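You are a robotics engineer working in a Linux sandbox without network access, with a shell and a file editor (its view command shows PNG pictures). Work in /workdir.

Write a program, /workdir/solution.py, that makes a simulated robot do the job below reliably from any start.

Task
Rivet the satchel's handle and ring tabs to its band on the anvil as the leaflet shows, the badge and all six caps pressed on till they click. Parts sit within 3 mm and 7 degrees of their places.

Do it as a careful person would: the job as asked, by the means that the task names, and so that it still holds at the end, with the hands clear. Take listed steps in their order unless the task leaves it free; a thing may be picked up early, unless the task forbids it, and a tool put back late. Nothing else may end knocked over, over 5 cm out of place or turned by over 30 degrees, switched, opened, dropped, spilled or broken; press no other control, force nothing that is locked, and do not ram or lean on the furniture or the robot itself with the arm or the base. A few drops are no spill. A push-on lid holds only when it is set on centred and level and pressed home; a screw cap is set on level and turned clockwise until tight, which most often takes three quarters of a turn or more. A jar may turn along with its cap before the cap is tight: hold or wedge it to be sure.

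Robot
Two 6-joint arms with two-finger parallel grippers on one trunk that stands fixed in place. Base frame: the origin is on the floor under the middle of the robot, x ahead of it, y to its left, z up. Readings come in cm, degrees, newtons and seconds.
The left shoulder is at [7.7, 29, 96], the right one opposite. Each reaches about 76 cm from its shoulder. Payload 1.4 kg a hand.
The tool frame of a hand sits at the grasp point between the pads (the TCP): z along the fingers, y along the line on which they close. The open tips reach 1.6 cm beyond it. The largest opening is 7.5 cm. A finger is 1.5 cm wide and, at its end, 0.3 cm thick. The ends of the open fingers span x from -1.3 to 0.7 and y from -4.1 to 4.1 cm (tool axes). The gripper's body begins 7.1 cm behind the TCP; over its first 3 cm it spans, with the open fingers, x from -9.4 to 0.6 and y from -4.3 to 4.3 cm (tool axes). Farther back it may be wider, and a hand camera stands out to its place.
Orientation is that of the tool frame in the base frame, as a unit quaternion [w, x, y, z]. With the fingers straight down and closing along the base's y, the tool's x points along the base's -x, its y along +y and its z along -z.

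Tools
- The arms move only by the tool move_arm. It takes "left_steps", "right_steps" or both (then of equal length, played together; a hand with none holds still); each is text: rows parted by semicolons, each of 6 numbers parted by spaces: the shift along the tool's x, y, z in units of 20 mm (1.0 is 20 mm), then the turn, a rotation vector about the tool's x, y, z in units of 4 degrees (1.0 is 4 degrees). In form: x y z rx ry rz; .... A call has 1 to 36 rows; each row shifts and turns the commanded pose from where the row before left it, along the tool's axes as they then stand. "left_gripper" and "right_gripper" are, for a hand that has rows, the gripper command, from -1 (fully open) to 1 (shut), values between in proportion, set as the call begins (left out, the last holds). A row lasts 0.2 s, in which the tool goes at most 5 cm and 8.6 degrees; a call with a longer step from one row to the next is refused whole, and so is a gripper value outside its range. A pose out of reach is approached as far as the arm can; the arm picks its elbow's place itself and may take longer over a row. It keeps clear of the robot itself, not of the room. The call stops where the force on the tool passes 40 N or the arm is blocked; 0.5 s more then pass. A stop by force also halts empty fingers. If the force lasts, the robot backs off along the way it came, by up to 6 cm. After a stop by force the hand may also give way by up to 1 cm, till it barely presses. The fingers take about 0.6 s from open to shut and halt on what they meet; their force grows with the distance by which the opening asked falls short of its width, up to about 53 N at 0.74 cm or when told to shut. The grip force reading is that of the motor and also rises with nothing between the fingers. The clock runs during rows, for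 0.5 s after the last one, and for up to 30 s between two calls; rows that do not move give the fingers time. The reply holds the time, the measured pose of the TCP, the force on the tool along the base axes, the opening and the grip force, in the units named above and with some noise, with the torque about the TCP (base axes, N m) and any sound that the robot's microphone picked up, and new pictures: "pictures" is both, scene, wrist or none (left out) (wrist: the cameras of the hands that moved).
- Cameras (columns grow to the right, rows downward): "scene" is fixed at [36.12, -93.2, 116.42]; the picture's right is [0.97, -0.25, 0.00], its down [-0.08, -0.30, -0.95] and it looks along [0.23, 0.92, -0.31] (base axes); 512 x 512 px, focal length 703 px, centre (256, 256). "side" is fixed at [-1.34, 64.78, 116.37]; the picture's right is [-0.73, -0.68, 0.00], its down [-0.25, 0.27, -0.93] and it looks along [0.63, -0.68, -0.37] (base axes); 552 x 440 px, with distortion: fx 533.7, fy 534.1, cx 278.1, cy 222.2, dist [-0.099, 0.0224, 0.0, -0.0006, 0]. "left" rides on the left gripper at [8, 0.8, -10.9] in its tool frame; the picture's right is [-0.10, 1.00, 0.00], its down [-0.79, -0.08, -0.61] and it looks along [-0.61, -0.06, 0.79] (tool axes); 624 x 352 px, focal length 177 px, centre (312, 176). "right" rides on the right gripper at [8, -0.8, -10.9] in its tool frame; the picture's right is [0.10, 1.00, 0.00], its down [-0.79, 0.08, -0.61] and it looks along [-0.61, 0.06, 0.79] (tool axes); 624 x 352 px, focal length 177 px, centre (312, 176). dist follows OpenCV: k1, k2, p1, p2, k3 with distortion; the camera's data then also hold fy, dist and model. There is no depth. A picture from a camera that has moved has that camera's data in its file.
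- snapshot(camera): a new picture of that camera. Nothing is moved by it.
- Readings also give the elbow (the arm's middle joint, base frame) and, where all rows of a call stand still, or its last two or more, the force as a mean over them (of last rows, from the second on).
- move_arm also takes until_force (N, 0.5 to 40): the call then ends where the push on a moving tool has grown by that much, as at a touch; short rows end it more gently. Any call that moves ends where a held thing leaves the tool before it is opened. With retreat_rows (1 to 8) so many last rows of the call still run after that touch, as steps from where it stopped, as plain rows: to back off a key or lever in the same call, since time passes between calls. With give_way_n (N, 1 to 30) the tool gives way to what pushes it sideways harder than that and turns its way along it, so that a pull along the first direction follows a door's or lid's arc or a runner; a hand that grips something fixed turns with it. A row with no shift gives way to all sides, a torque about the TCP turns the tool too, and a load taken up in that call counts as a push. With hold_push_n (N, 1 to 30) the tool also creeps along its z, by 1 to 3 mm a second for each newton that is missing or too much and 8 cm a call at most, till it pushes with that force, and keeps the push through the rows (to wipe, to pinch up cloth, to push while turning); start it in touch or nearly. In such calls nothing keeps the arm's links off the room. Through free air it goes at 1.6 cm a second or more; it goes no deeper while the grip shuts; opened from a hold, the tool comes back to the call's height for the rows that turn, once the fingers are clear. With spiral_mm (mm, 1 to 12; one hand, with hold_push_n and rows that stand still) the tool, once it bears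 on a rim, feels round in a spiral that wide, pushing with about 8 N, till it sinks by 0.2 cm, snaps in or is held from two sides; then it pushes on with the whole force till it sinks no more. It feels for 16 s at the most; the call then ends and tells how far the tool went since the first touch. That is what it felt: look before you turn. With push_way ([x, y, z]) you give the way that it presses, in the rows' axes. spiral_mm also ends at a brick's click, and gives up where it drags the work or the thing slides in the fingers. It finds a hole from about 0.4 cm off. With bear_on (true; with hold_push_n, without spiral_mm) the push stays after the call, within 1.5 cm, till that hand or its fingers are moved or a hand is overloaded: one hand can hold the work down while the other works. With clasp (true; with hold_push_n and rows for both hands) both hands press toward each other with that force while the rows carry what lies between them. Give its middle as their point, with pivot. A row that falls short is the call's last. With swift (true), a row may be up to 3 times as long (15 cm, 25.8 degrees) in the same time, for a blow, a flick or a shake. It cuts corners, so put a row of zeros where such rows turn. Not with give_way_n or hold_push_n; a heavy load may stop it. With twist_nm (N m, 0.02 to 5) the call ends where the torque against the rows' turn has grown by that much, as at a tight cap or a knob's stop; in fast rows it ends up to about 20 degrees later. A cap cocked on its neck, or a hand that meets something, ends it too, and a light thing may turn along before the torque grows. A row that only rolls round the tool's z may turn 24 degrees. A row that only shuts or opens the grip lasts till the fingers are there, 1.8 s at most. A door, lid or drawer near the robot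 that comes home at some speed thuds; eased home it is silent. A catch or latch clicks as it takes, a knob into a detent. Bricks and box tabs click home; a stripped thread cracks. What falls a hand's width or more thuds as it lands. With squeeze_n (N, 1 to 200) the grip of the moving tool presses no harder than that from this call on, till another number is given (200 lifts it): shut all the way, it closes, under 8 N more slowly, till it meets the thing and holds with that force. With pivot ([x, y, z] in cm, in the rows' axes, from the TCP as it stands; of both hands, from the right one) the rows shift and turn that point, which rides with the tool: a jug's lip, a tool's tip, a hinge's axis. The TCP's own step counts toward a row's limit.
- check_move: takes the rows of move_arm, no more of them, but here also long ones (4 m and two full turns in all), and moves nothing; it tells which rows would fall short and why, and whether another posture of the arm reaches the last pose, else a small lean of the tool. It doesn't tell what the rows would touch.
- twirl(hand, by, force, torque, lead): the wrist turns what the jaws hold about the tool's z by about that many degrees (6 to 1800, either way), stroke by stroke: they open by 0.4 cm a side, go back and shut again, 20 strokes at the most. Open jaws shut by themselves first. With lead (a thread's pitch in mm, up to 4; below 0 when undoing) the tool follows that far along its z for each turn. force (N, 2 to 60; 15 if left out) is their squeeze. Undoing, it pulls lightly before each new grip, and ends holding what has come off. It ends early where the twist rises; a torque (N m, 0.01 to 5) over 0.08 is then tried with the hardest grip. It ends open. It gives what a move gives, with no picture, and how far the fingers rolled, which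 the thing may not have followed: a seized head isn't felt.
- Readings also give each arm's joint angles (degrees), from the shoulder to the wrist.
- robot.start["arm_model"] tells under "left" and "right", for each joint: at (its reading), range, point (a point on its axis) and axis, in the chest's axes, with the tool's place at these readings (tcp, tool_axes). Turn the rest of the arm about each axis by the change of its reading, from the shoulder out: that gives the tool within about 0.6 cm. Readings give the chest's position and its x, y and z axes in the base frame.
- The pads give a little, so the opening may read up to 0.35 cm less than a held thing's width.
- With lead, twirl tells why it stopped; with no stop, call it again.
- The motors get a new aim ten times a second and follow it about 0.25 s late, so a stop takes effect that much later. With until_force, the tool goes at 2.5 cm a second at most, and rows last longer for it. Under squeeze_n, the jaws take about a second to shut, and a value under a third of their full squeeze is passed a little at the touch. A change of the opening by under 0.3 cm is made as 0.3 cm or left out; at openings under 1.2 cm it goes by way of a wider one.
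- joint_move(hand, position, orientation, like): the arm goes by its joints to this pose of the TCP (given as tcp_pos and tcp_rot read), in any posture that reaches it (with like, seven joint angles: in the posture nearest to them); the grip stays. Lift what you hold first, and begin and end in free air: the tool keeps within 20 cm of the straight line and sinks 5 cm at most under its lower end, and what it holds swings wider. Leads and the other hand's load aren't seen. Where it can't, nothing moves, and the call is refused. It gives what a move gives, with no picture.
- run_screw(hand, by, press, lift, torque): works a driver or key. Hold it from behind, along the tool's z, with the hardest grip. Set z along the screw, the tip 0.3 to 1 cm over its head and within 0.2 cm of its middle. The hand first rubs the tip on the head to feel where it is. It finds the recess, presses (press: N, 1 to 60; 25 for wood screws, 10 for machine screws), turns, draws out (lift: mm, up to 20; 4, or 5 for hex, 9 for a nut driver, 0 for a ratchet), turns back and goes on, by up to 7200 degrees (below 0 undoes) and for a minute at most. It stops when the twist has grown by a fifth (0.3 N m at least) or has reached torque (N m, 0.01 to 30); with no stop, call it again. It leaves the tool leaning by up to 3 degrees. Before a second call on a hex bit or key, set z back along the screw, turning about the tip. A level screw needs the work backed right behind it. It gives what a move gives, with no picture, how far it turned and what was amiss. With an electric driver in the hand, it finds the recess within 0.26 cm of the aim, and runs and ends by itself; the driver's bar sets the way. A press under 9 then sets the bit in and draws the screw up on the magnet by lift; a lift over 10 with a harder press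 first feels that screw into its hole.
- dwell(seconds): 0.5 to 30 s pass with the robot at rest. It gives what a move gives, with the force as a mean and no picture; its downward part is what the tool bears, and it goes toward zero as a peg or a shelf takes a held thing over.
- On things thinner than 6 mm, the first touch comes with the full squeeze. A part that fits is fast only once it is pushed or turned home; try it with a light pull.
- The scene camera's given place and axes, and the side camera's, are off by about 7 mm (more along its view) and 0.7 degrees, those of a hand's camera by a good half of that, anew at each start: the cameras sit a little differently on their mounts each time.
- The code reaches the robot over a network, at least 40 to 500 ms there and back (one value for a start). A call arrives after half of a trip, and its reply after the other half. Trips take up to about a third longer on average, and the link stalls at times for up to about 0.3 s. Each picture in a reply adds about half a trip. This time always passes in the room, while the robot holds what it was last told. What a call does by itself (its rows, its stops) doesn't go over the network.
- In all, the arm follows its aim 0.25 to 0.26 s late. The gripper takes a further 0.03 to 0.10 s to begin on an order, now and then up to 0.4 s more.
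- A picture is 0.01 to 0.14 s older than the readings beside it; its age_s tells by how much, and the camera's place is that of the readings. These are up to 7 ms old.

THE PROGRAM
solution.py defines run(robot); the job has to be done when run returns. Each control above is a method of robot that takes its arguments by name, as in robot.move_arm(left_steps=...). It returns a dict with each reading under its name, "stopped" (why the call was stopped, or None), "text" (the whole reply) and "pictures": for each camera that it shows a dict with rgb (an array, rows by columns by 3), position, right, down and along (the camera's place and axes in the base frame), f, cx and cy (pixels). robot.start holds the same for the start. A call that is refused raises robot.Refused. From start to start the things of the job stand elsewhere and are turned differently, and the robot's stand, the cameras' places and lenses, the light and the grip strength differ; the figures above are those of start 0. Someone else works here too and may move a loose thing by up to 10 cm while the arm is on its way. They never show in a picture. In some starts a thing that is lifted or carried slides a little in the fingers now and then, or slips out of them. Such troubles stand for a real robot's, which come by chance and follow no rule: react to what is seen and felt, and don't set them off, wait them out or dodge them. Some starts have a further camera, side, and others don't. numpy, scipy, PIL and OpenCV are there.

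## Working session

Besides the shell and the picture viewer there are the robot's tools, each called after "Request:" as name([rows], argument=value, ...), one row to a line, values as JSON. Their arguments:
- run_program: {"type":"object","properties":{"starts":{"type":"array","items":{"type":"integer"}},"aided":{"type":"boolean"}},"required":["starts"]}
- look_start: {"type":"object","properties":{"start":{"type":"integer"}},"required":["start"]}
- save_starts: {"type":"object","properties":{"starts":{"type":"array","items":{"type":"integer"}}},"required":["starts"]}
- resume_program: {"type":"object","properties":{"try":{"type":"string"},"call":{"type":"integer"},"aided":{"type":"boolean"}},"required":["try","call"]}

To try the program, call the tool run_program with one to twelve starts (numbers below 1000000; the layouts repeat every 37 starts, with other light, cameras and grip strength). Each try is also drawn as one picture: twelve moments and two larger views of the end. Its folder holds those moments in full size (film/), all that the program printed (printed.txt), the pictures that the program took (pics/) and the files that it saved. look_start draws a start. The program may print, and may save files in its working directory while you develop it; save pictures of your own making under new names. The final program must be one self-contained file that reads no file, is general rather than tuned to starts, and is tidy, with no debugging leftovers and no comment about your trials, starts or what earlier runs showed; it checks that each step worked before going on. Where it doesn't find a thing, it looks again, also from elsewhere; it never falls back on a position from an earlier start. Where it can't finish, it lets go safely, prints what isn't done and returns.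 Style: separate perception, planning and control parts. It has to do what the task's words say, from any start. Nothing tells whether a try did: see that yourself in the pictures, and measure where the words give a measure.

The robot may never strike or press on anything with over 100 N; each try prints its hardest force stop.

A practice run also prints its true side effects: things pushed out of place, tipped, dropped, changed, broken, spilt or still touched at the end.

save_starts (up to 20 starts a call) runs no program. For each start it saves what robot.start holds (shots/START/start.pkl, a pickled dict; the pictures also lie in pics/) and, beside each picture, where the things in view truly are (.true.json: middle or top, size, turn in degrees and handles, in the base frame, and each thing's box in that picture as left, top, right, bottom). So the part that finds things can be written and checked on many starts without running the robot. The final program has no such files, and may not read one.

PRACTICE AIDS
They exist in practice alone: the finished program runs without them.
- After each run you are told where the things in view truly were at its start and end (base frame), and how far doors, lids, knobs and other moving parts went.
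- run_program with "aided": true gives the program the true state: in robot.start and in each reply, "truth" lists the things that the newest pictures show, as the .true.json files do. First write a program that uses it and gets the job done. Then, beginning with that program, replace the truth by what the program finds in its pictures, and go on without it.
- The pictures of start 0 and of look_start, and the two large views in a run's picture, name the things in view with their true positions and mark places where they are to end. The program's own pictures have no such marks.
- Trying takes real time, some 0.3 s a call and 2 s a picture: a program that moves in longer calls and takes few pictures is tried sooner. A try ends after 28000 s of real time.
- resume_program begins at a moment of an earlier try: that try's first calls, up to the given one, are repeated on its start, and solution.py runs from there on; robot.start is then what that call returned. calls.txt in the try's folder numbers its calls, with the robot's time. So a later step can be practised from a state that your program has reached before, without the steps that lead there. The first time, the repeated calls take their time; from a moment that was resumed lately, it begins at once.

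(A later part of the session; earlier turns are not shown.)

```bash
cd /workdir && diff tmp/src_ctx8a/50_hands.py src/50_hands.py | head -220; diff tmp/src_ctx8a/40_arm.py src/40_arm.py
```

```text
20a21
>         self.hold = None  # the pose of the held part in the tool frame since it last slid
70c71
<     def see(self):
---
>     def see(self, trust=1.0):
72c73
<         self.arm.drift = view.slack.copy()
---
>         self.arm.drift = self.arm.drift + trust * (view.slack - self.arm.drift)
101a103,106
>         def gap():
>             return clearance(gripper(round(grasp.opening, 1)), above(0), self.scene.standing(body))
> 
>         planned_gap = gap()
111a117,118
>         if gap() < min(0.05, planned_gap - 0.08):
>             raise Trouble("there is no room for the fingers at the %s" % body.shape.name)
114c121
<         arm.settle(above(0), [FINGER_END * Z], 0.12)
---
>         miss = arm.settle(above(0), 0.12)
115a123,124
>         if miss > 0.5:
>             raise Trouble("the fingers do not get down to the %s" % body.shape.name)
126c135
<         self.held, self.transfer, self.width = body, transfer, arm.opening
---
>         self.held, self.hold, self.transfer, self.width = body, body.pose, transfer, arm.opening
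127a137
>         self.hold = body.pose
139c149
<         """Finds how the part sits between the fingers, also if it has slid there."""
---
>         """Finds how the part sits between the fingers; tells whether it has slid there."""
141,143c151,158
<         before = self.held.pose  #D
<         track(self.held, view, self.scene.bodies())
<         print('  in hand', self.held.fits, twist_between(before, self.held.pose), 'w', self.arm.opening, terr(self.arm, self.held, view))  #D
---
>         body = self.held
>         body.pose = self.hold
>         track(body, view, self.scene.bodies())
>         print('  in hand', body.fits, twist_between(self.hold, body.pose), 'w', self.arm.opening, terr(self.arm, body, view))  #D
>         slid = norm(apply(body.pose, body.shape.outermost) - apply(self.hold, body.shape.outermost)).max() > 0.15
>         if slid:
>             self.hold = body.pose
>         return slid
165,182c180,198
<     def dab(self, goal, gain, points, sink=0.0, look=False):
<         """Sets the held part down lightly at the goal, or as much lower as it may sink; returns how
<         far its points then are from the goal, and learns this share of the miss."""
<         target = self.carrying(goal)
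<         self.arm.touch(shifted(target, -sink * Z), goal[:3, 3], self.TOUCH - 4.5 * sink, 0.3 + sink, look=look)
<         self.check_grip()
<         lag = self.arm.joints - self.arm.kinematics.joints(self.arm.command(target))  #D
<         self.arm.allow_for(gain * twist_between(target, self.arm.fingers))
<         if look:
<             self.check_hold(self.see())
<         errors = apply(self.arm.fingers @ self.held.pose, points) - apply(goal, points)
<         print('   dab', np.unique(errors.round(2), axis=0).ravel(), self.arm.force.round(1), 'j', lag, *said(self.arm))  #D
<         return errors
< 
<     def find_level(self, spot):
<         """Dabs the held part on a spot of known height. A picture tells least how far off the part
<         is, so it is then counted as slid along the line of sight until it is at that height."""
<         rise = -self.dab(spot, 0.6, [0 * Z], look=True)[0, 2]
---
>     def dab(self, goal, gain, sink=0.0):
>         """Sets the held part down lightly at the goal, or as much lower as it may sink, and learns
>         this share of the miss; tells whether the part came to rest there as it is held."""
>         arm, target = self.arm, self.carrying(goal)
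>         smooth = arm.touch(shifted(target, -sink * Z), goal[:3, 3], self.TOUCH - 4.5 * sink, 0.3 + sink, look=True)
>         miss = twist_between(target, arm.fingers)
>         arm.allow_for(gain * miss * smooth)
>         self.watch = Watch(self.scene)
>         slid = self.check_hold(self.see(0.5))
>         print('   dab', miss[:3], 'seen', twist_between(goal, VV[-1].fingers @ self.held.pose), 'h %.2f' % self.height(), arm.force.round(1), *said(arm))  #D
>         return smooth and norm(miss[:2]) < 0.6 and not (slid and self.held.shape.radius < 2.2)
> 
>     def height(self):
>         """How high the held part is by the joints' readings alone, which tell small changes best."""
>         return apply(self.arm.eye.fingers(self.arm.joints), self.hold[:3, 3])[2]
> 
>     def count_level(self, level):
>         """Counts the held part as slid along the line of sight until it is at this height; a picture
>         tells least how far off it is."""
183a200
>         rise = level - apply(fingers, body.place)[2]
186c203
<         body.pose = shifted(body.pose, (*shift[:2], rise) @ fingers[:3, :3])
---
>         self.hold = body.pose = shifted(body.pose, (*shift[:2], rise) @ fingers[:3, :3])
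189,191c206,235
<     def feel_for(self, entry, points, depth, sink, beside=None):
<         """Dabs round entry() until these points of the held part have entered by this depth. If that
<         is little, a dab beside the entry tells first how high the part stands when it has missed."""
---
>     def feel_round(self, entry, sink, has_entered, first):
>         """Dabs along a stretch of a spiral round entry(); tells whether the held part has entered."""
>         for attempt in range(first, first + 8):
>             offset = 0.035 * np.sqrt(attempt) * np.array([np.cos(2.4 * attempt), np.sin(2.4 * attempt), 0])
>             if not self.dab(shifted(entry(), offset), max(0.25, 0.6 / (1 + 0.5 * (attempt - first))), sink):
>                 break
>             if has_entered():
>                 print('  DABS', self.held.shape.name, self.arm.hand, attempt + 1)  #D
>                 return True
>         return False
> 
>     def thread(self, entry, ends):
>         """Feels for the posts' tips at entry() until these ends of the held part are well over them."""
>         def has_entered():
>             errors = apply(self.arm.fingers @ self.held.pose, ends) - apply(entry(), ends)
>             print('    ends', errors.ravel())  #D
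>             return errors[:, 2].max() < -0.25
> 
>         for first in range(0, 32, 8):
>             self.come_down(entry, 0.4)
>             if self.feel_round(entry, 0.45, has_entered, first):
>                 return
>         raise Trouble("the %s does not go over its posts" % self.held.shape.name)
> 
>     def insert(self, entry, depth):
>         """Feels for entry() until the held part sinks by about this depth. A dab beside the entry
>         tells first how high the part stands when it has missed."""
>         place = entry()[:3, 3]
>         outward = unit((place - self.arm.kinematics.base) * [1, 1, 0])
>         beside = 0.45 * outward * (1 if outward @ (self.scene.anvil.place - place) > 0.5 else -1)
193,201c237,242
<             self.come_down(lambda: shifted(entry(), 0 * X if beside is None else beside), 0.4)
<             if beside is not None:
<                 self.find_level(shifted(entry(), beside))
<             for attempt in range(first, first + 8):
<                 turn = 2.4 * attempt
<                 offset = 0.03 * np.sqrt(attempt) * np.array([np.cos(turn), np.sin(turn), 0])
<                 gain = max(0.25, 0.6 / (1 + 0.5 * (attempt - first)))
<                 if self.dab(shifted(entry(), offset), gain, points, sink, beside is None)[:, 2].max() < -depth:
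<                     print('  DABS', self.held.shape.name, self.arm.hand, attempt + 1)  #D
---
>             self.come_down(lambda: shifted(entry(), beside), 0.4)
>             if self.dab(shifted(entry(), beside), 0.6):
>                 self.count_level(place[2])
>                 rim = self.height()
>                 if first == 0 and self.held.shape is BADGE: badge_map(self, entry, rim)  #D
>                 if self.feel_round(entry, depth + 0.05, lambda: 0.55 < (rim - self.height()) / depth < 2, first):
227c268
<         self.arm.settle(self.carrying(shifted(goal, 0.05 * Z)), [FINGER_END * Z], 0.4, 0.06, 4)
---
>         self.arm.settle(self.carrying(shifted(goal, 0.05 * Z)), 0.4, 0.06, 4)
82,83c82,83
<         """The aim lifted until these corners of the tool frame are above the floor, and drawn in
<         if that is out of reach."""
---
>         """The aim lifted until these corners of the tool frame are above the floor, drawn in if
>         that is out of reach, and kept off the trunk."""
88c88,92
<             if self.kinematics.joints(aim)[2] > 30:
---
>             if self.kinematics.joints(aim)[2] < 30:
>                 aim = shifted(aim, 0.25 * inward)
>             elif self.kinematics.trunk_gap(aim) < 2:
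>                 aim = shifted(aim, (0.25, 0, 0.15))
>             else:
90d93
<             aim = shifted(aim, 0.25 * inward)
127,128c130,132
<     def settle(self, target, points, across, height=0.08, tries=8):
<         """Shifts about until points of the tool frame are near their places at the target."""
---
>     def settle(self, target, across, height=0.08, tries=8):
>         """Shifts about until the fingertips are near their place at the target, or meet something;
>         returns how far they are from there."""
130c134
<             errors = apply(self.fingers, points) - apply(target, points)
---
>             error = apply(self.fingers, FINGER_END * Z) - apply(target, FINGER_END * Z)
132,136c136,139
<             if norm(errors[:, :2]).max() < across * slack and abs(errors[:, 2]).max() < height * slack:
<                 return True
<             if attempt < tries:
<                 self.reach(target, 0.5)
<         return False
---
>             near = norm(error[:2]) < across * slack and abs(error[2]) < height * slack
>             if near or attempt == tries or norm(self.force) > 7:
>                 return norm(error)
>             self.reach(target, 0.5)
154c157
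<         the fingers do, as friction holds them back both ways."""
---
>         the fingers do, as friction holds them back both ways. Tells whether that went smoothly."""
157,158c160,162
<         self.play([*self.line(self.aim, rise, 0.8), *self.line(rise, top, 0.5), *self.line(top, above, 0.6),
<                    *self.line(above, down, 0.2), *self.line(down, self.pushing(target, point, force), 0.3)], **options)
---
>         return self.play([*self.line(self.aim, rise, 0.8), *self.line(rise, top, 0.5), *self.line(top, above, 0.6),
>                           *self.line(above, down, 0.2), *self.line(down, self.pushing(target, point, force), 0.3)],
>                          **options)
170,171c174,176
<         """Makes later moves end less far by this twist, as far as it is level."""
<         self.aim = nudged(self.aim, error * [1, 1, 0, 0, 0, 1])
---
>         """Makes later moves end less far by this twist, as far as it is level and small."""
>         limits = np.array([0.2, 0.2, 0, 0, 0, 0.6])
>         self.aim = nudged(self.aim, np.clip(error, -limits, limits))
```

```bash
cd /workdir && grep -v "cand\|^gone\|^rivets" runs/042_start21/dev.txt | grep -v "in hand" | sed -n '1,130p' | cut -c1-200
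```

```text
ANVIL [46.99 -6.51 74.  ] 89.6 call 58 cpu 70 mem ['152720', '149148']
STOCK band(40.9,18.9,76.0) strip(39.2,25.4,76.0) handle(47.4,-5.0,74.0) badge(36.4,-14.4,75.5) ring tab(29.7,-16.6,74.2) ring tab(64.9,-3.1,73.9) cap(38.7,-26.7,75.2) cap(52.8,-16.1,74.1) cap(34.8,6.4
ANVIL [46.99 -6.51 74.  ] 89.6 call 142 cpu 382 mem ['201460', '189944']
STOCK handle(47.4,-5.0,74.0) badge(36.3,-14.4,75.5) ring tab(29.7,-16.6,74.2) ring tab(64.8,-3.3,73.9) cap(38.7,-26.7,75.2) cap(52.8,-16.1,74.1) cap(34.8,6.4,74.0) cap(67.2,-11.5,74.0) cap(28.1,-22.0,
PLAN post at 12.1 cm from  post [30.  -8.7 74. ]->[47.1  5.6 76.4] left cost 0.1 tilt 0->0 az 30->75 at [0.2 0.1 0.6]
  gold 0.76 post [30.  -8.6 74. ] t0 0.76
 seen q 0.94 [-0.02  0.02  0.    0.   -0.    0.  ] [0.83, 0.83, 0.78, 0.94] T [30.6, -8.3, 74.8] y-7 t0
 at grasp q 0.97 err [ 0.02 -0.07  0.01  0.18  0.08  0.11] [0.13 0.12 0.1 ]
 shut w 0.99 of 0.36 []
TROUBLE a post is not where it should be call 150
ANVIL [46.99 -6.51 74.  ] 89.6 call 242 cpu 729 mem ['201460', '160316']
STOCK ring tab(29.6,-16.6,74.2) ring tab(64.9,-3.2,73.9) cap(38.7,-26.7,75.2) cap(52.8,-16.1,74.1) cap(34.8,6.4,74.0) cap(67.2,-11.5,74.0) cap(28.1,-22.0,74.0) cap(64.4,-20.7,74.0) post(27.4,-12.2,74.
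EXAMINED cap [ 29.6 -27.9  74.7] t90 0.00 -> post [ 29.1 -27.7  74.1] t0 0.82 T [30.0, -27.3, 74.8] y111 t0
PLAN post at 12.1 cm from  post [30.  -8.7 74.1]->[47.1  5.6 76.4] left cost 0.1 tilt 0->0 az 30->75 at [0.2 0.1 0.6]
  gold 0.76 post [30.  -8.7 74.1] t0 0.76
 seen q 0.94 [ 0.04 -0.02 -0.    0.   -0.    0.  ] [0.94] T [30.6, -8.4, 74.8] y-8 t0
 at grasp q 0.87 err [-0.04 -0.09 -0.03  0.06 -0.03  0.03] [-1.36  1.01  0.1 ]
 shut w 0.30 of 0.36 []
   dab [-0.03  0.11 -0.17] seen [-0.01  0.   -0.03 -0.2   0.22  0.04] h 76.48 [-0.6  0.1  2.7]
   levelled [-0.02 -0.05  0.09] T-est [ 0.37  0.38 -0.06] t1/0
   dab [ 0.14  0.03 -0.02] seen [ 0.12 -0.05  0.06 -0.13 -0.32  0.17] h 76.57 [-0.3  0.1  3.5]
   dab [0.14 0.   0.  ] seen [ 0.16 -0.05  0.06  0.02 -0.28  0.34] h 76.57 [-0.1 -0.1  4.4]
   dab [0.15 0.06 0.02] seen [ 0.15 -0.01  0.05 -0.06 -0.46  0.42] h 76.57 [ 1.5 -0.4  4.4]
   dab [-0.09  0.03 -0.17] seen [-0.03  0.07 -0.14  0.1   0.02  0.18] h 76.38 [ 0.6 -0.2  3.9]
  DABS post left 4
PLAN post at 9.6 cm from t post [ 27.4 -12.2  74.1]->[47.1  3.1 76.4] left cost 0.3 tilt 0->0 az 45->75 at [0.2 0.2 0.6]
  gold 0.76 post [ 27.5 -12.2  74.1] t0 0.76
 seen q 0.94 [ 0.09 -0.01  0.    0.   -0.    0.  ] [0.78, 0.83, 0.94, 0.72] T [28.2, -11.9, 74.8] y142 t0
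 at grasp q 0.89 err [-0.01  0.06 -0.06 -0.06  0.07  0.18] [-0.34  0.74  0.47]
 shut w 0.30 of 0.36 []
   dab [-0.13  0.   -0.24] seen [-0.05  0.04 -0.13  0.1   0.06 -0.37] h 76.42 [-1.5  0.3  3.3]
   levelled [-0.03 -0.09  0.15] T-est [ 0.45  0.4  -0.03] t0/0
   dab [-0.01 -0.06  0.02] seen [ 0.05 -0.1   0.05  0.1  -0.22 -0.12] h 76.63 [ 0.9 -0.3  4.6]
   dab [-0.02 -0.09  0.01] seen [ 0.02 -0.11  0.05 -0.15 -0.3  -0.34] h 76.61 [-0.4  0.4  4.2]
   dab [ 0.01  0.02 -0.18] seen [ 0.03  0.07 -0.14  0.17  0.18 -0.08] h 76.41 [-0.3  0.4  3.9]
  DABS post left 3
PLAN post at 7.5 cm from t post [ 41.4 -15.8  74. ]->[47.   1.  76.4] right cost 0.4 tilt 20->20 az -45->30 at [ 0.2 -0.2  0.9]
  gold 0.84 post [ 41.6 -15.9  74. ] t0 0.85
 seen q 1.00 [ 0.2 -0.1  0.  -0.   0.  -0. ] [1.0] T [42.3, -15.4, 74.8] y117 t0
 at grasp q 1.00 err [ 0.03 -0.05  0.04 -0.13 -0.08 -0.23] [-0.14  0.03  0.43]
 shut w 0.30 of 0.36 []
   dab [-0.12  0.   -0.12] seen [-0.16  0.09 -0.02  0.08  0.17  0.15] h 76.65 [ 0.2 -0.5  3.8]
   levelled [-0.07 -0.04  0.07] T-est [ 0.54  0.53 -0.05] t0/0
   dab [0.04 0.24 0.03] seen [-0.01  0.29  0.05  0.53 -0.31  0.07] h 76.76 [-0.1 -0.3  3.6]
   dab [-0.05  0.15 -0.01] seen [-0.06  0.24  0.05  0.43 -0.03  0.06] h 76.73 [-1.1 -0.8  3.1]
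   dab [-0.08  0.25  0.  ] seen [-0.06  0.28  0.05  0.58 -0.23  0.03] h 76.72 [1.2 0.6 4.7]
   dab [-0.09  0.15  0.01] seen [-0.09  0.15  0.05  0.53 -0.09 -0.01] h 76.72 [-1.2 -0.6  3.2]
   dab [0.01 0.13 0.04] seen [-0.02  0.16  0.05  0.51 -0.13  0.01] h 76.74 [0.3 0.4 4.2]
   dab [-0.13  0.08  0.04] seen [-0.17  0.13  0.04  0.39  0.15  0.2 ] h 76.74 [-0.2 -0.1  3.6]
   dab [ 0.12 -0.02  0.03] seen [ 0.04  0.05  0.03  0.42 -0.31 -0.26] h 76.72 [-0.2 -0.1  3.6]
   dab [-0.06  0.02 -0.17] seen [ 0.05  0.09 -0.08  0.07  0.67 -0.06] h 76.61 [-0.3  0.1  3.8]
   dab [-0.29 -0.3  -0.1 ] seen [-0.29 -0.23  0.05 -0.4   0.06 -0.11] h 76.71 [1.  1.  3.9]
   levelled [-0.03 -0.02  0.03] T-est [ 0.53  0.52 -0.06] t1/0
   dab [-0.01  0.02  0.  ] seen [-0.04  0.04  0.07 -0.16 -0.06 -0.06] h 76.76 [-0.4 -0.3  3.1]
   dab [ 0.04 -0.05 -0.18] seen [ 0.1   0.   -0.08 -0.7   0.68 -0.11] h 76.56 [-1.4 -1.2  2.2]
  DABS post right 10
 RESULT post at 12.1 cm from  q 0.60 [ 0.11  0.31  0.1   5.46 -6.07 -0.  ] T [47.4, 6.1, 77.2] y34 t0 call 332
 RESULT post at 9.6 cm from t q 0.63 [ 0.11  0.16  0.12  0.9  -5.27  0.  ] T [47.5, 3.5, 77.2] y174 t0 call 332
 RESULT post at 7.5 cm from t q 0.54 [-0.08  0.24  0.26  1.05  4.98  0.01] T [47.5, 1.5, 77.2] y-167 t0 call 332
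PLAN post at 12.1 cm from  post [47.2  5.9 76.5]->[47.1  5.6 76.4] left cost 0.2 tilt 8->15 az -121->-15 at [-0.3 -0.1  0.8]
  gold 0.73 post [47.1  5.7 76.4] t0 0.75
 seen q 0.85 [-0.07 -0.17  0.    0.   -0.   -0.  ] [0.85, 0.85, 0.85, 0.85] T [47.4, 6.1, 77.2] y34 t0
 at grasp q 0.86 err [-0.1   0.02 -0.04  0.16  0.02 -0.12] [-0.99  0.52  0.19]
 shut w 0.30 of 0.36 []
   dab [0.03 0.14 0.03] seen [-0.03  0.09  0.06 -0.17 -0.02  0.1 ] h 76.64 [-0.6  0.   4.3]
   levelled [ 0.01 -0.   -0.01] T-est [ 0.46  0.34 -0.02] t7/0
   dab [-0.02  0.15 -0.15] seen [ 0.04  0.1  -0.09  0.12  0.21  0.12] h 76.43 [-1.4  1.   3. ]
  DABS post left 1
PLAN post at 7.5 cm from t post [46.9  1.2 76.7]->[47.   1.  76.4] left cost 0.6 tilt 22->25 az -60->-0 at [-0.2 -0.2  0.9]
  gold 0.68 post [47.   1.3 76.6] t0 0.68
 seen q 0.79 [ 0.06  0.03 -0.    0.   -0.   -0.  ] [0.79, 0.83, 0.74, 0.83] T [47.5, 1.5, 77.2] y-167 t0
 at grasp q 0.76 err [-0.02 -0.08 -0.06 -0.21  0.16 -0.2 ] [-0.77  0.07  0.51]
 shut w 0.30 of 0.36 []
   dab [-0.06 -0.1   0.08] seen [-0.03 -0.1   0.14 -0.01 -0.07  0.25] h 76.75 [-0.3  0.2  4.4]
   levelled [ 0.08 -0.01 -0.06] T-est [ 0.54  0.37 -0.02] t4/0
   dab [ 0.04 -0.01  0.  ] seen [ 0.01 -0.04  0.02  0.23 -0.14  0.44] h 76.62 [-0.2  0.1  4.8]
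   dab [ 0.  -0.1 -0. ] seen [ 0.04 -0.07  0.03 -0.05 -0.02  0.26] h 76.61 [-1.   0.7  3.8]
   dab [ 0.08 -0.05  0.03] seen [ 0.09 -0.04  0.03 -0.15 -0.16  0.23] h 76.61 [-0.5  0.8  3.8]
   dab [-0.02 -0.04 -0.  ] seen [-0.02 -0.07  0.02 -0.09 -0.07  0.18] h 76.58 [-1.1  0.7  4. ]
   dab [-0.    0.09 -0.11] seen [ 0.07  0.09 -0.07  0.17  0.5   0.39] h 76.55 [-0.5  0.5  3.5]
   dab [-0.09 -0.08 -0.04] seen [-0.02 -0.08  0.06 -0.    0.02 -0.  ] h 76.62 [0.1 0.3 4.9]
   levelled [ 0.01 -0.   -0.01] T-est [ 0.5   0.35 -0.02] t5/0
   dab [-0.06 -0.08 -0.02] seen [-0.05 -0.1   0.02  0.08 -0.11  0.11] h 76.61 [-0.8  0.7  3.8]
   dab [ 0.    0.01 -0.18] seen [ 0.1  -0.   -0.08  0.23  0.78  0.26] h 76.50 [-1.   0.9  3.3]
   dab [-0.23  0.07 -0.03] seen [-0.22 -0.    0.04  0.24  0.31  0.15] h 76.71 [-1.2  1.   4.1]
   levelled [ 0.01 -0.   -0.  ] T-est [ 0.5   0.37 -0.01] t4/0
   dab [-0.16 -0.3  -0.  ] seen [-0.11 -0.23  0.04 -0.07  0.38  0.03] h 76.62 [-0.1  0.1  4.6]
   dab [-0.03  0.05  0.03] seen [-0.04 -0.02  0.05  0.04  0.38  0.12] h 76.62 [-1.1  0.7  5.4]
   dab [-0.05 -0.06  0.06] seen [-0.1  -0.05  0.02  0.07  0.32  0.01] h 76.62 [-1.2  0.6  4.5]
   dab [-0.07 -0.04 -0.16] seen [ 0.02 -0.09 -0.1   0.14  0.96  0.  ] h 76.50 [-0.8  0.2  3.7]
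   dab [-0.27 -0.05 -0.06] seen [-0.2  -0.03  0.02  0.15  0.1   0.24] h 76.60 [-0.6  0.3  3.6]
   levelled [-0.03  0.    0.02] T-est [ 0.52  0.4  -0.02] t4/0
   dab [-0.12 -0.05 -0.18] seen [-0.06 -0.07 -0.09  0.13  0.54  0.02] h 76.45 [-0.8  0.2  2.6]
  DABS post left 25
 RESULT post at 12.1 cm from  q 0.77 [ 0.01  0.07  0.01  0.11  7.31 -0.  ] T [47.6, 6.1, 77.2] y141 t0 call 399
 RESULT post at 9.6 cm from t q 0.72 [ 0.03 -0.    0.04  0.45  3.27 -0.  ] T [47.5, 3.5, 77.2] y174 t0 call 399
 RESULT post at 7.5 cm from t q 0.85 [ 0.03  0.02 -0.03  1.    0.63  0.  ] T [47.5, 1.5, 77.2] y-106 t0 call 399
PLAN post at 12.1 cm from  post [47.1  5.7 76.4]->[47.1  5.6 76.4] left cost 0.4 tilt 13->20 az -0->-0 at [-0.3 -0.2  0.9]
  gold 0.76 post [47.2  5.7 76.3] t0 0.77
 seen q 0.95 [ 0.03  0.   -0.    0.    0.   -0.  ] [0.95] T [47.6, 6.1, 77.2] y141 t0
 at grasp q 0.93 err [-0.03 -0.04  0.02 -0.26  0.27  0.14] [-0.75 -0.28  0.46]
 shut w 0.30 of 0.36 []
   dab [ 0.01 -0.03 -0.03] seen [-0.03 -0.06 -0.   -0.14 -0.06  0.06] h 76.62 [-1.2  0.7  3.4]
   levelled [-0.02  0.    0.02] T-est [0.39 0.39 0.  ] t7/0
   dab [ 0.06 -0.06  0.  ] seen [ 0.04 -0.13 -0.01 -0.25 -0.3   0.1 ] h 76.59 [-0.7  0.6  3. ]
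   dab [-0.03 -0.05 -0.02] seen [-0.01 -0.09 -0.02 -0.19 -0.11  0.04] h 76.56 [-0.4  0.1  2.6]
   dab [ 0.01  0.04 -0.01] seen [-0.02 -0.08  0.   -0.14 -0.39  0.09] h 76.56 [-0.2  0.2  3.1]
   dab [-0.04 -0.1  -0.  ] seen [-0.02 -0.17 -0.01 -0.07 -0.26  0.07] h 76.56 [-0.8  0.6  3.2]
   dab [-0.02 -0.07  0.01] seen [ 0.01 -0.09  0.02 -0.19 -0.1   0.1 ] h 76.56 [-1.1  0.9  2.9]
   dab [-0.01 -0.11  0.03] seen [-0.01 -0.1  -0.01 -0.38 -0.5  -0.02] h 76.57 [-0.1  0.1  4.3]
   dab [-0.03 -0.2  -0.01] seen [ 0.02 -0.15 -0.02 -0.28 -0.16 -0.08] h 76.56 [-0.3 -0.   2.6]
   dab [-0.02  0.13 -0.2 ] seen [ 0.11  0.13 -0.14  0.1   0.24  0.41] h 76.36 [0.4 0.1 4.1]
  DABS post left 8
 RESULT post at 12.1 cm from  q 0.71 [-0.01  0.04 -0.02  0.8   3.    0.  ] T [47.5, 6.0, 77.2] y140 t0 call 430
 RESULT post at 9.6 cm from t q 0.75 [-0.   -0.01  0.03  0.66  3.45 -0.  ] T [47.5, 3.5, 77.2] y174 t0 call 430
 RESULT post at 7.5 cm from t q 0.86 [-0.01  0.02 -0.03  0.37  0.07 -0.  ] T [47.5, 1.5, 77.2] y-106 t0 call 430
STEP DONE the post at 12.1 cm from the anvil's middle call 430 real 3949
PLAN post at -12.1 cm from post [ 35.5 -21.   74.1]->[ 46.9 -18.6  76.4] right cost 0.1 tilt 5->5 az 15->90 at [0.3 0.1 0.7]
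  gold 0.83 post [ 35.5 -21.   74.1] t0 0.84
 seen q 0.94 [ 0.    0.02 -0.    0.   -0.    0.  ] [0.94] T [36.3, -20.5, 74.8] y-128 t0
 at grasp q 0.95 err [-0.08 -0.01 -0.03 -0.15  0.26  0.09] [-0.23 -0.21  0.23]
 shut w 0.30 of 0.36 []
   dab [ 0.04  0.05 -0.08] seen [-0.01  0.15 -0.02  0.29  0.01  0.12] h 76.53 [-0.4  0.4  4.9]
   levelled [ 0.   -0.04  0.06] T-est [ 0.58  0.68 -0.02] t0/0
   dab [ 0.02  0.07 -0.01] seen [-0.03  0.11  0.01  0.68 -0.25  0.22] h 76.59 [-0.3 -0.   5.2]
   dab [ 0.01 -0.   -0.01] seen [-0.04  0.07  0.02  0.35 -0.02  0.15] h 76.58 [ 0.5 -0.   4.5]
   dab [-0.03  0.06 -0.01] seen [-0.08  0.13  0.02  0.33 -0.18  0.09] h 76.58 [0.2 0.3 4.8]
   dab [ 0.   -0.01 -0.01] seen [-0.04  0.09  0.01  0.25 -0.26 -0.03] h 76.58 [ 0.2 -0.   5.2]
   dab [-0.01 -0.02  0.02] seen [-0.02  0.11  0.03  0.05 -0.19  0.3 ] h 76.60 [0.4 0.6 4.2]
   dab [-0.05  0.08 -0.03] seen [-0.06  0.14  0.01  0.37 -0.26  0.25] h 76.56 [-0.2  0.1  4.6]
```

```bash
cd /workdir && grep -h "shut w" runs/04[02]_start*/dev.txt | awk '{print $3, $5}' | sort | uniq -c | sort -k3,3 -k2,2 | awk '{printf "%s×%s/%s  ", $1,$2,$3}'; echo; grep -A16 "^## 14[89] \|^## 150 " runs/042_start21/log.txt | grep "##\|left_grip\|left_grasp\|left_tcp_pos\|time\|left_ft_force" | cut -c1-200; for k in 0 1 2 3 4 5 8 9 16 21 25 31; do echo $k $(grep -c "" runs/042_start$k/dev.txt) $(grep ANVIL runs/042_start$k/dev.txt | head -2 | sed 's/.*call//; s/mem.*//'); done; for k in 0 1 2 3 4 5 8 9 16 25 31; do echo $k  $(grep ANVIL runs/040_start$k/dev.txt | head -2 | sed 's/.*call//; s/mem.*//'); done
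```

```text
1×0.00/0.34  2×0.30/0.34  3×0.31/0.34  6×0.32/0.34  7×0.34/0.34  1×0.35/0.34  1×0.00/0.36  1×0.29/0.36  44×0.30/0.36  73×0.31/0.36  28×0.32/0.36  29×0.33/0.36  3×0.96/0.36  4×0.97/0.36  1×0.98/0.36  1×0.99/0.36  1×0.96/1.12  4×0.97/1.12  1×0.99/1.12  1×0.00/1.14  1×1.09/1.14  1×1.10/1.14  13×1.12/1.14  5×1.14/1.14  2×1.15/1.14  4×1.16/1.14  2×1.26/1.14  2×1.53/1.72  3×1.54/1.72  1×1.55/1.72  1×1.57/1.72  1×1.61/1.72  1×1.65/1.72  6×0.00/1.76  1×0.03/1.76  1×0.06/1.76  1×1.28/1.76  9×1.67/1.76  22×1.68/1.76  1×1.69/1.76  2×1.71/1.76  4×2.72/2.78  6×2.73/2.78  1×2.74/2.78  3×2.75/2.78  9×2.76/2.78  2×2.77/2.78  1×2.91/3.00  1×2.92/3.00  1×0.00/3.92  1×0.07/3.92  1×1.30/3.92  3×3.83/3.92  1×3.89/4.06  2×3.90/4.06  3×3.92/4.06  6×3.94/4.06  6×3.95/4.06  1×3.96/4.06  
## 148 move_arm {} 
time_s: 829.2
left_tcp_pos: [30.56, -8.64, 76.22]
left_ft_force: [0.2, 0.2, -0.5]
left_grip_width: 1.79
left_grasp_force: 0.1
## 149 move_arm {'squeeze_n': 30, 'left_gripper': 1.0, 'pictures': 'wrist'} 
time_s: 831.8
left_tcp_pos: [30.52, -8.61, 75.94]
left_ft_force: [1.3, -1.5, 0.3]
left_grip_width: 0.99
left_grasp_force: 32.1
## 150 move_arm {'squeeze_n': 200, 'left_gripper': 0.52} 
time_s: 833.5
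left_tcp_pos: [30.51, -8.62, 75.94]
left_ft_force: [0.2, 0.0, 0.6]
left_grip_width: 1.79
left_grasp_force: 0.1
0 637 59 cpu 68 335 cpu 368
1 828 58 cpu 65 149 cpu 453
2 726 62 cpu 74 96 cpu 222
3 575 59 cpu 70 593 cpu 280
4 1059 58 cpu 74 159 cpu 425
5 678 56 cpu 65 587 cpu 380
8 722 64 cpu 70 158 cpu 488
9 654 59 cpu 71 141 cpu 361
16 767 62 cpu 69 69 cpu 81
21 792 58 cpu 70 142 cpu 382
25 622 54 cpu 73 131 cpu 335
31 479 58 cpu 72 141 cpu 378
0 56 cpu 52 116 cpu 114
1 60 cpu 53 185 cpu 83
2 60 cpu 52 293 cpu 117
3 58 cpu 51 572 cpu 202
4 57 cpu 57 106 cpu 163
5 47 cpu 52 116 cpu 233
8 61 cpu 54 695 cpu 245
9 58 cpu 52 447 cpu 188
16 68 cpu 52 78 cpu 60
25 48 cpu 57 62 cpu 73
31 51 cpu 57 132 cpu 293
```

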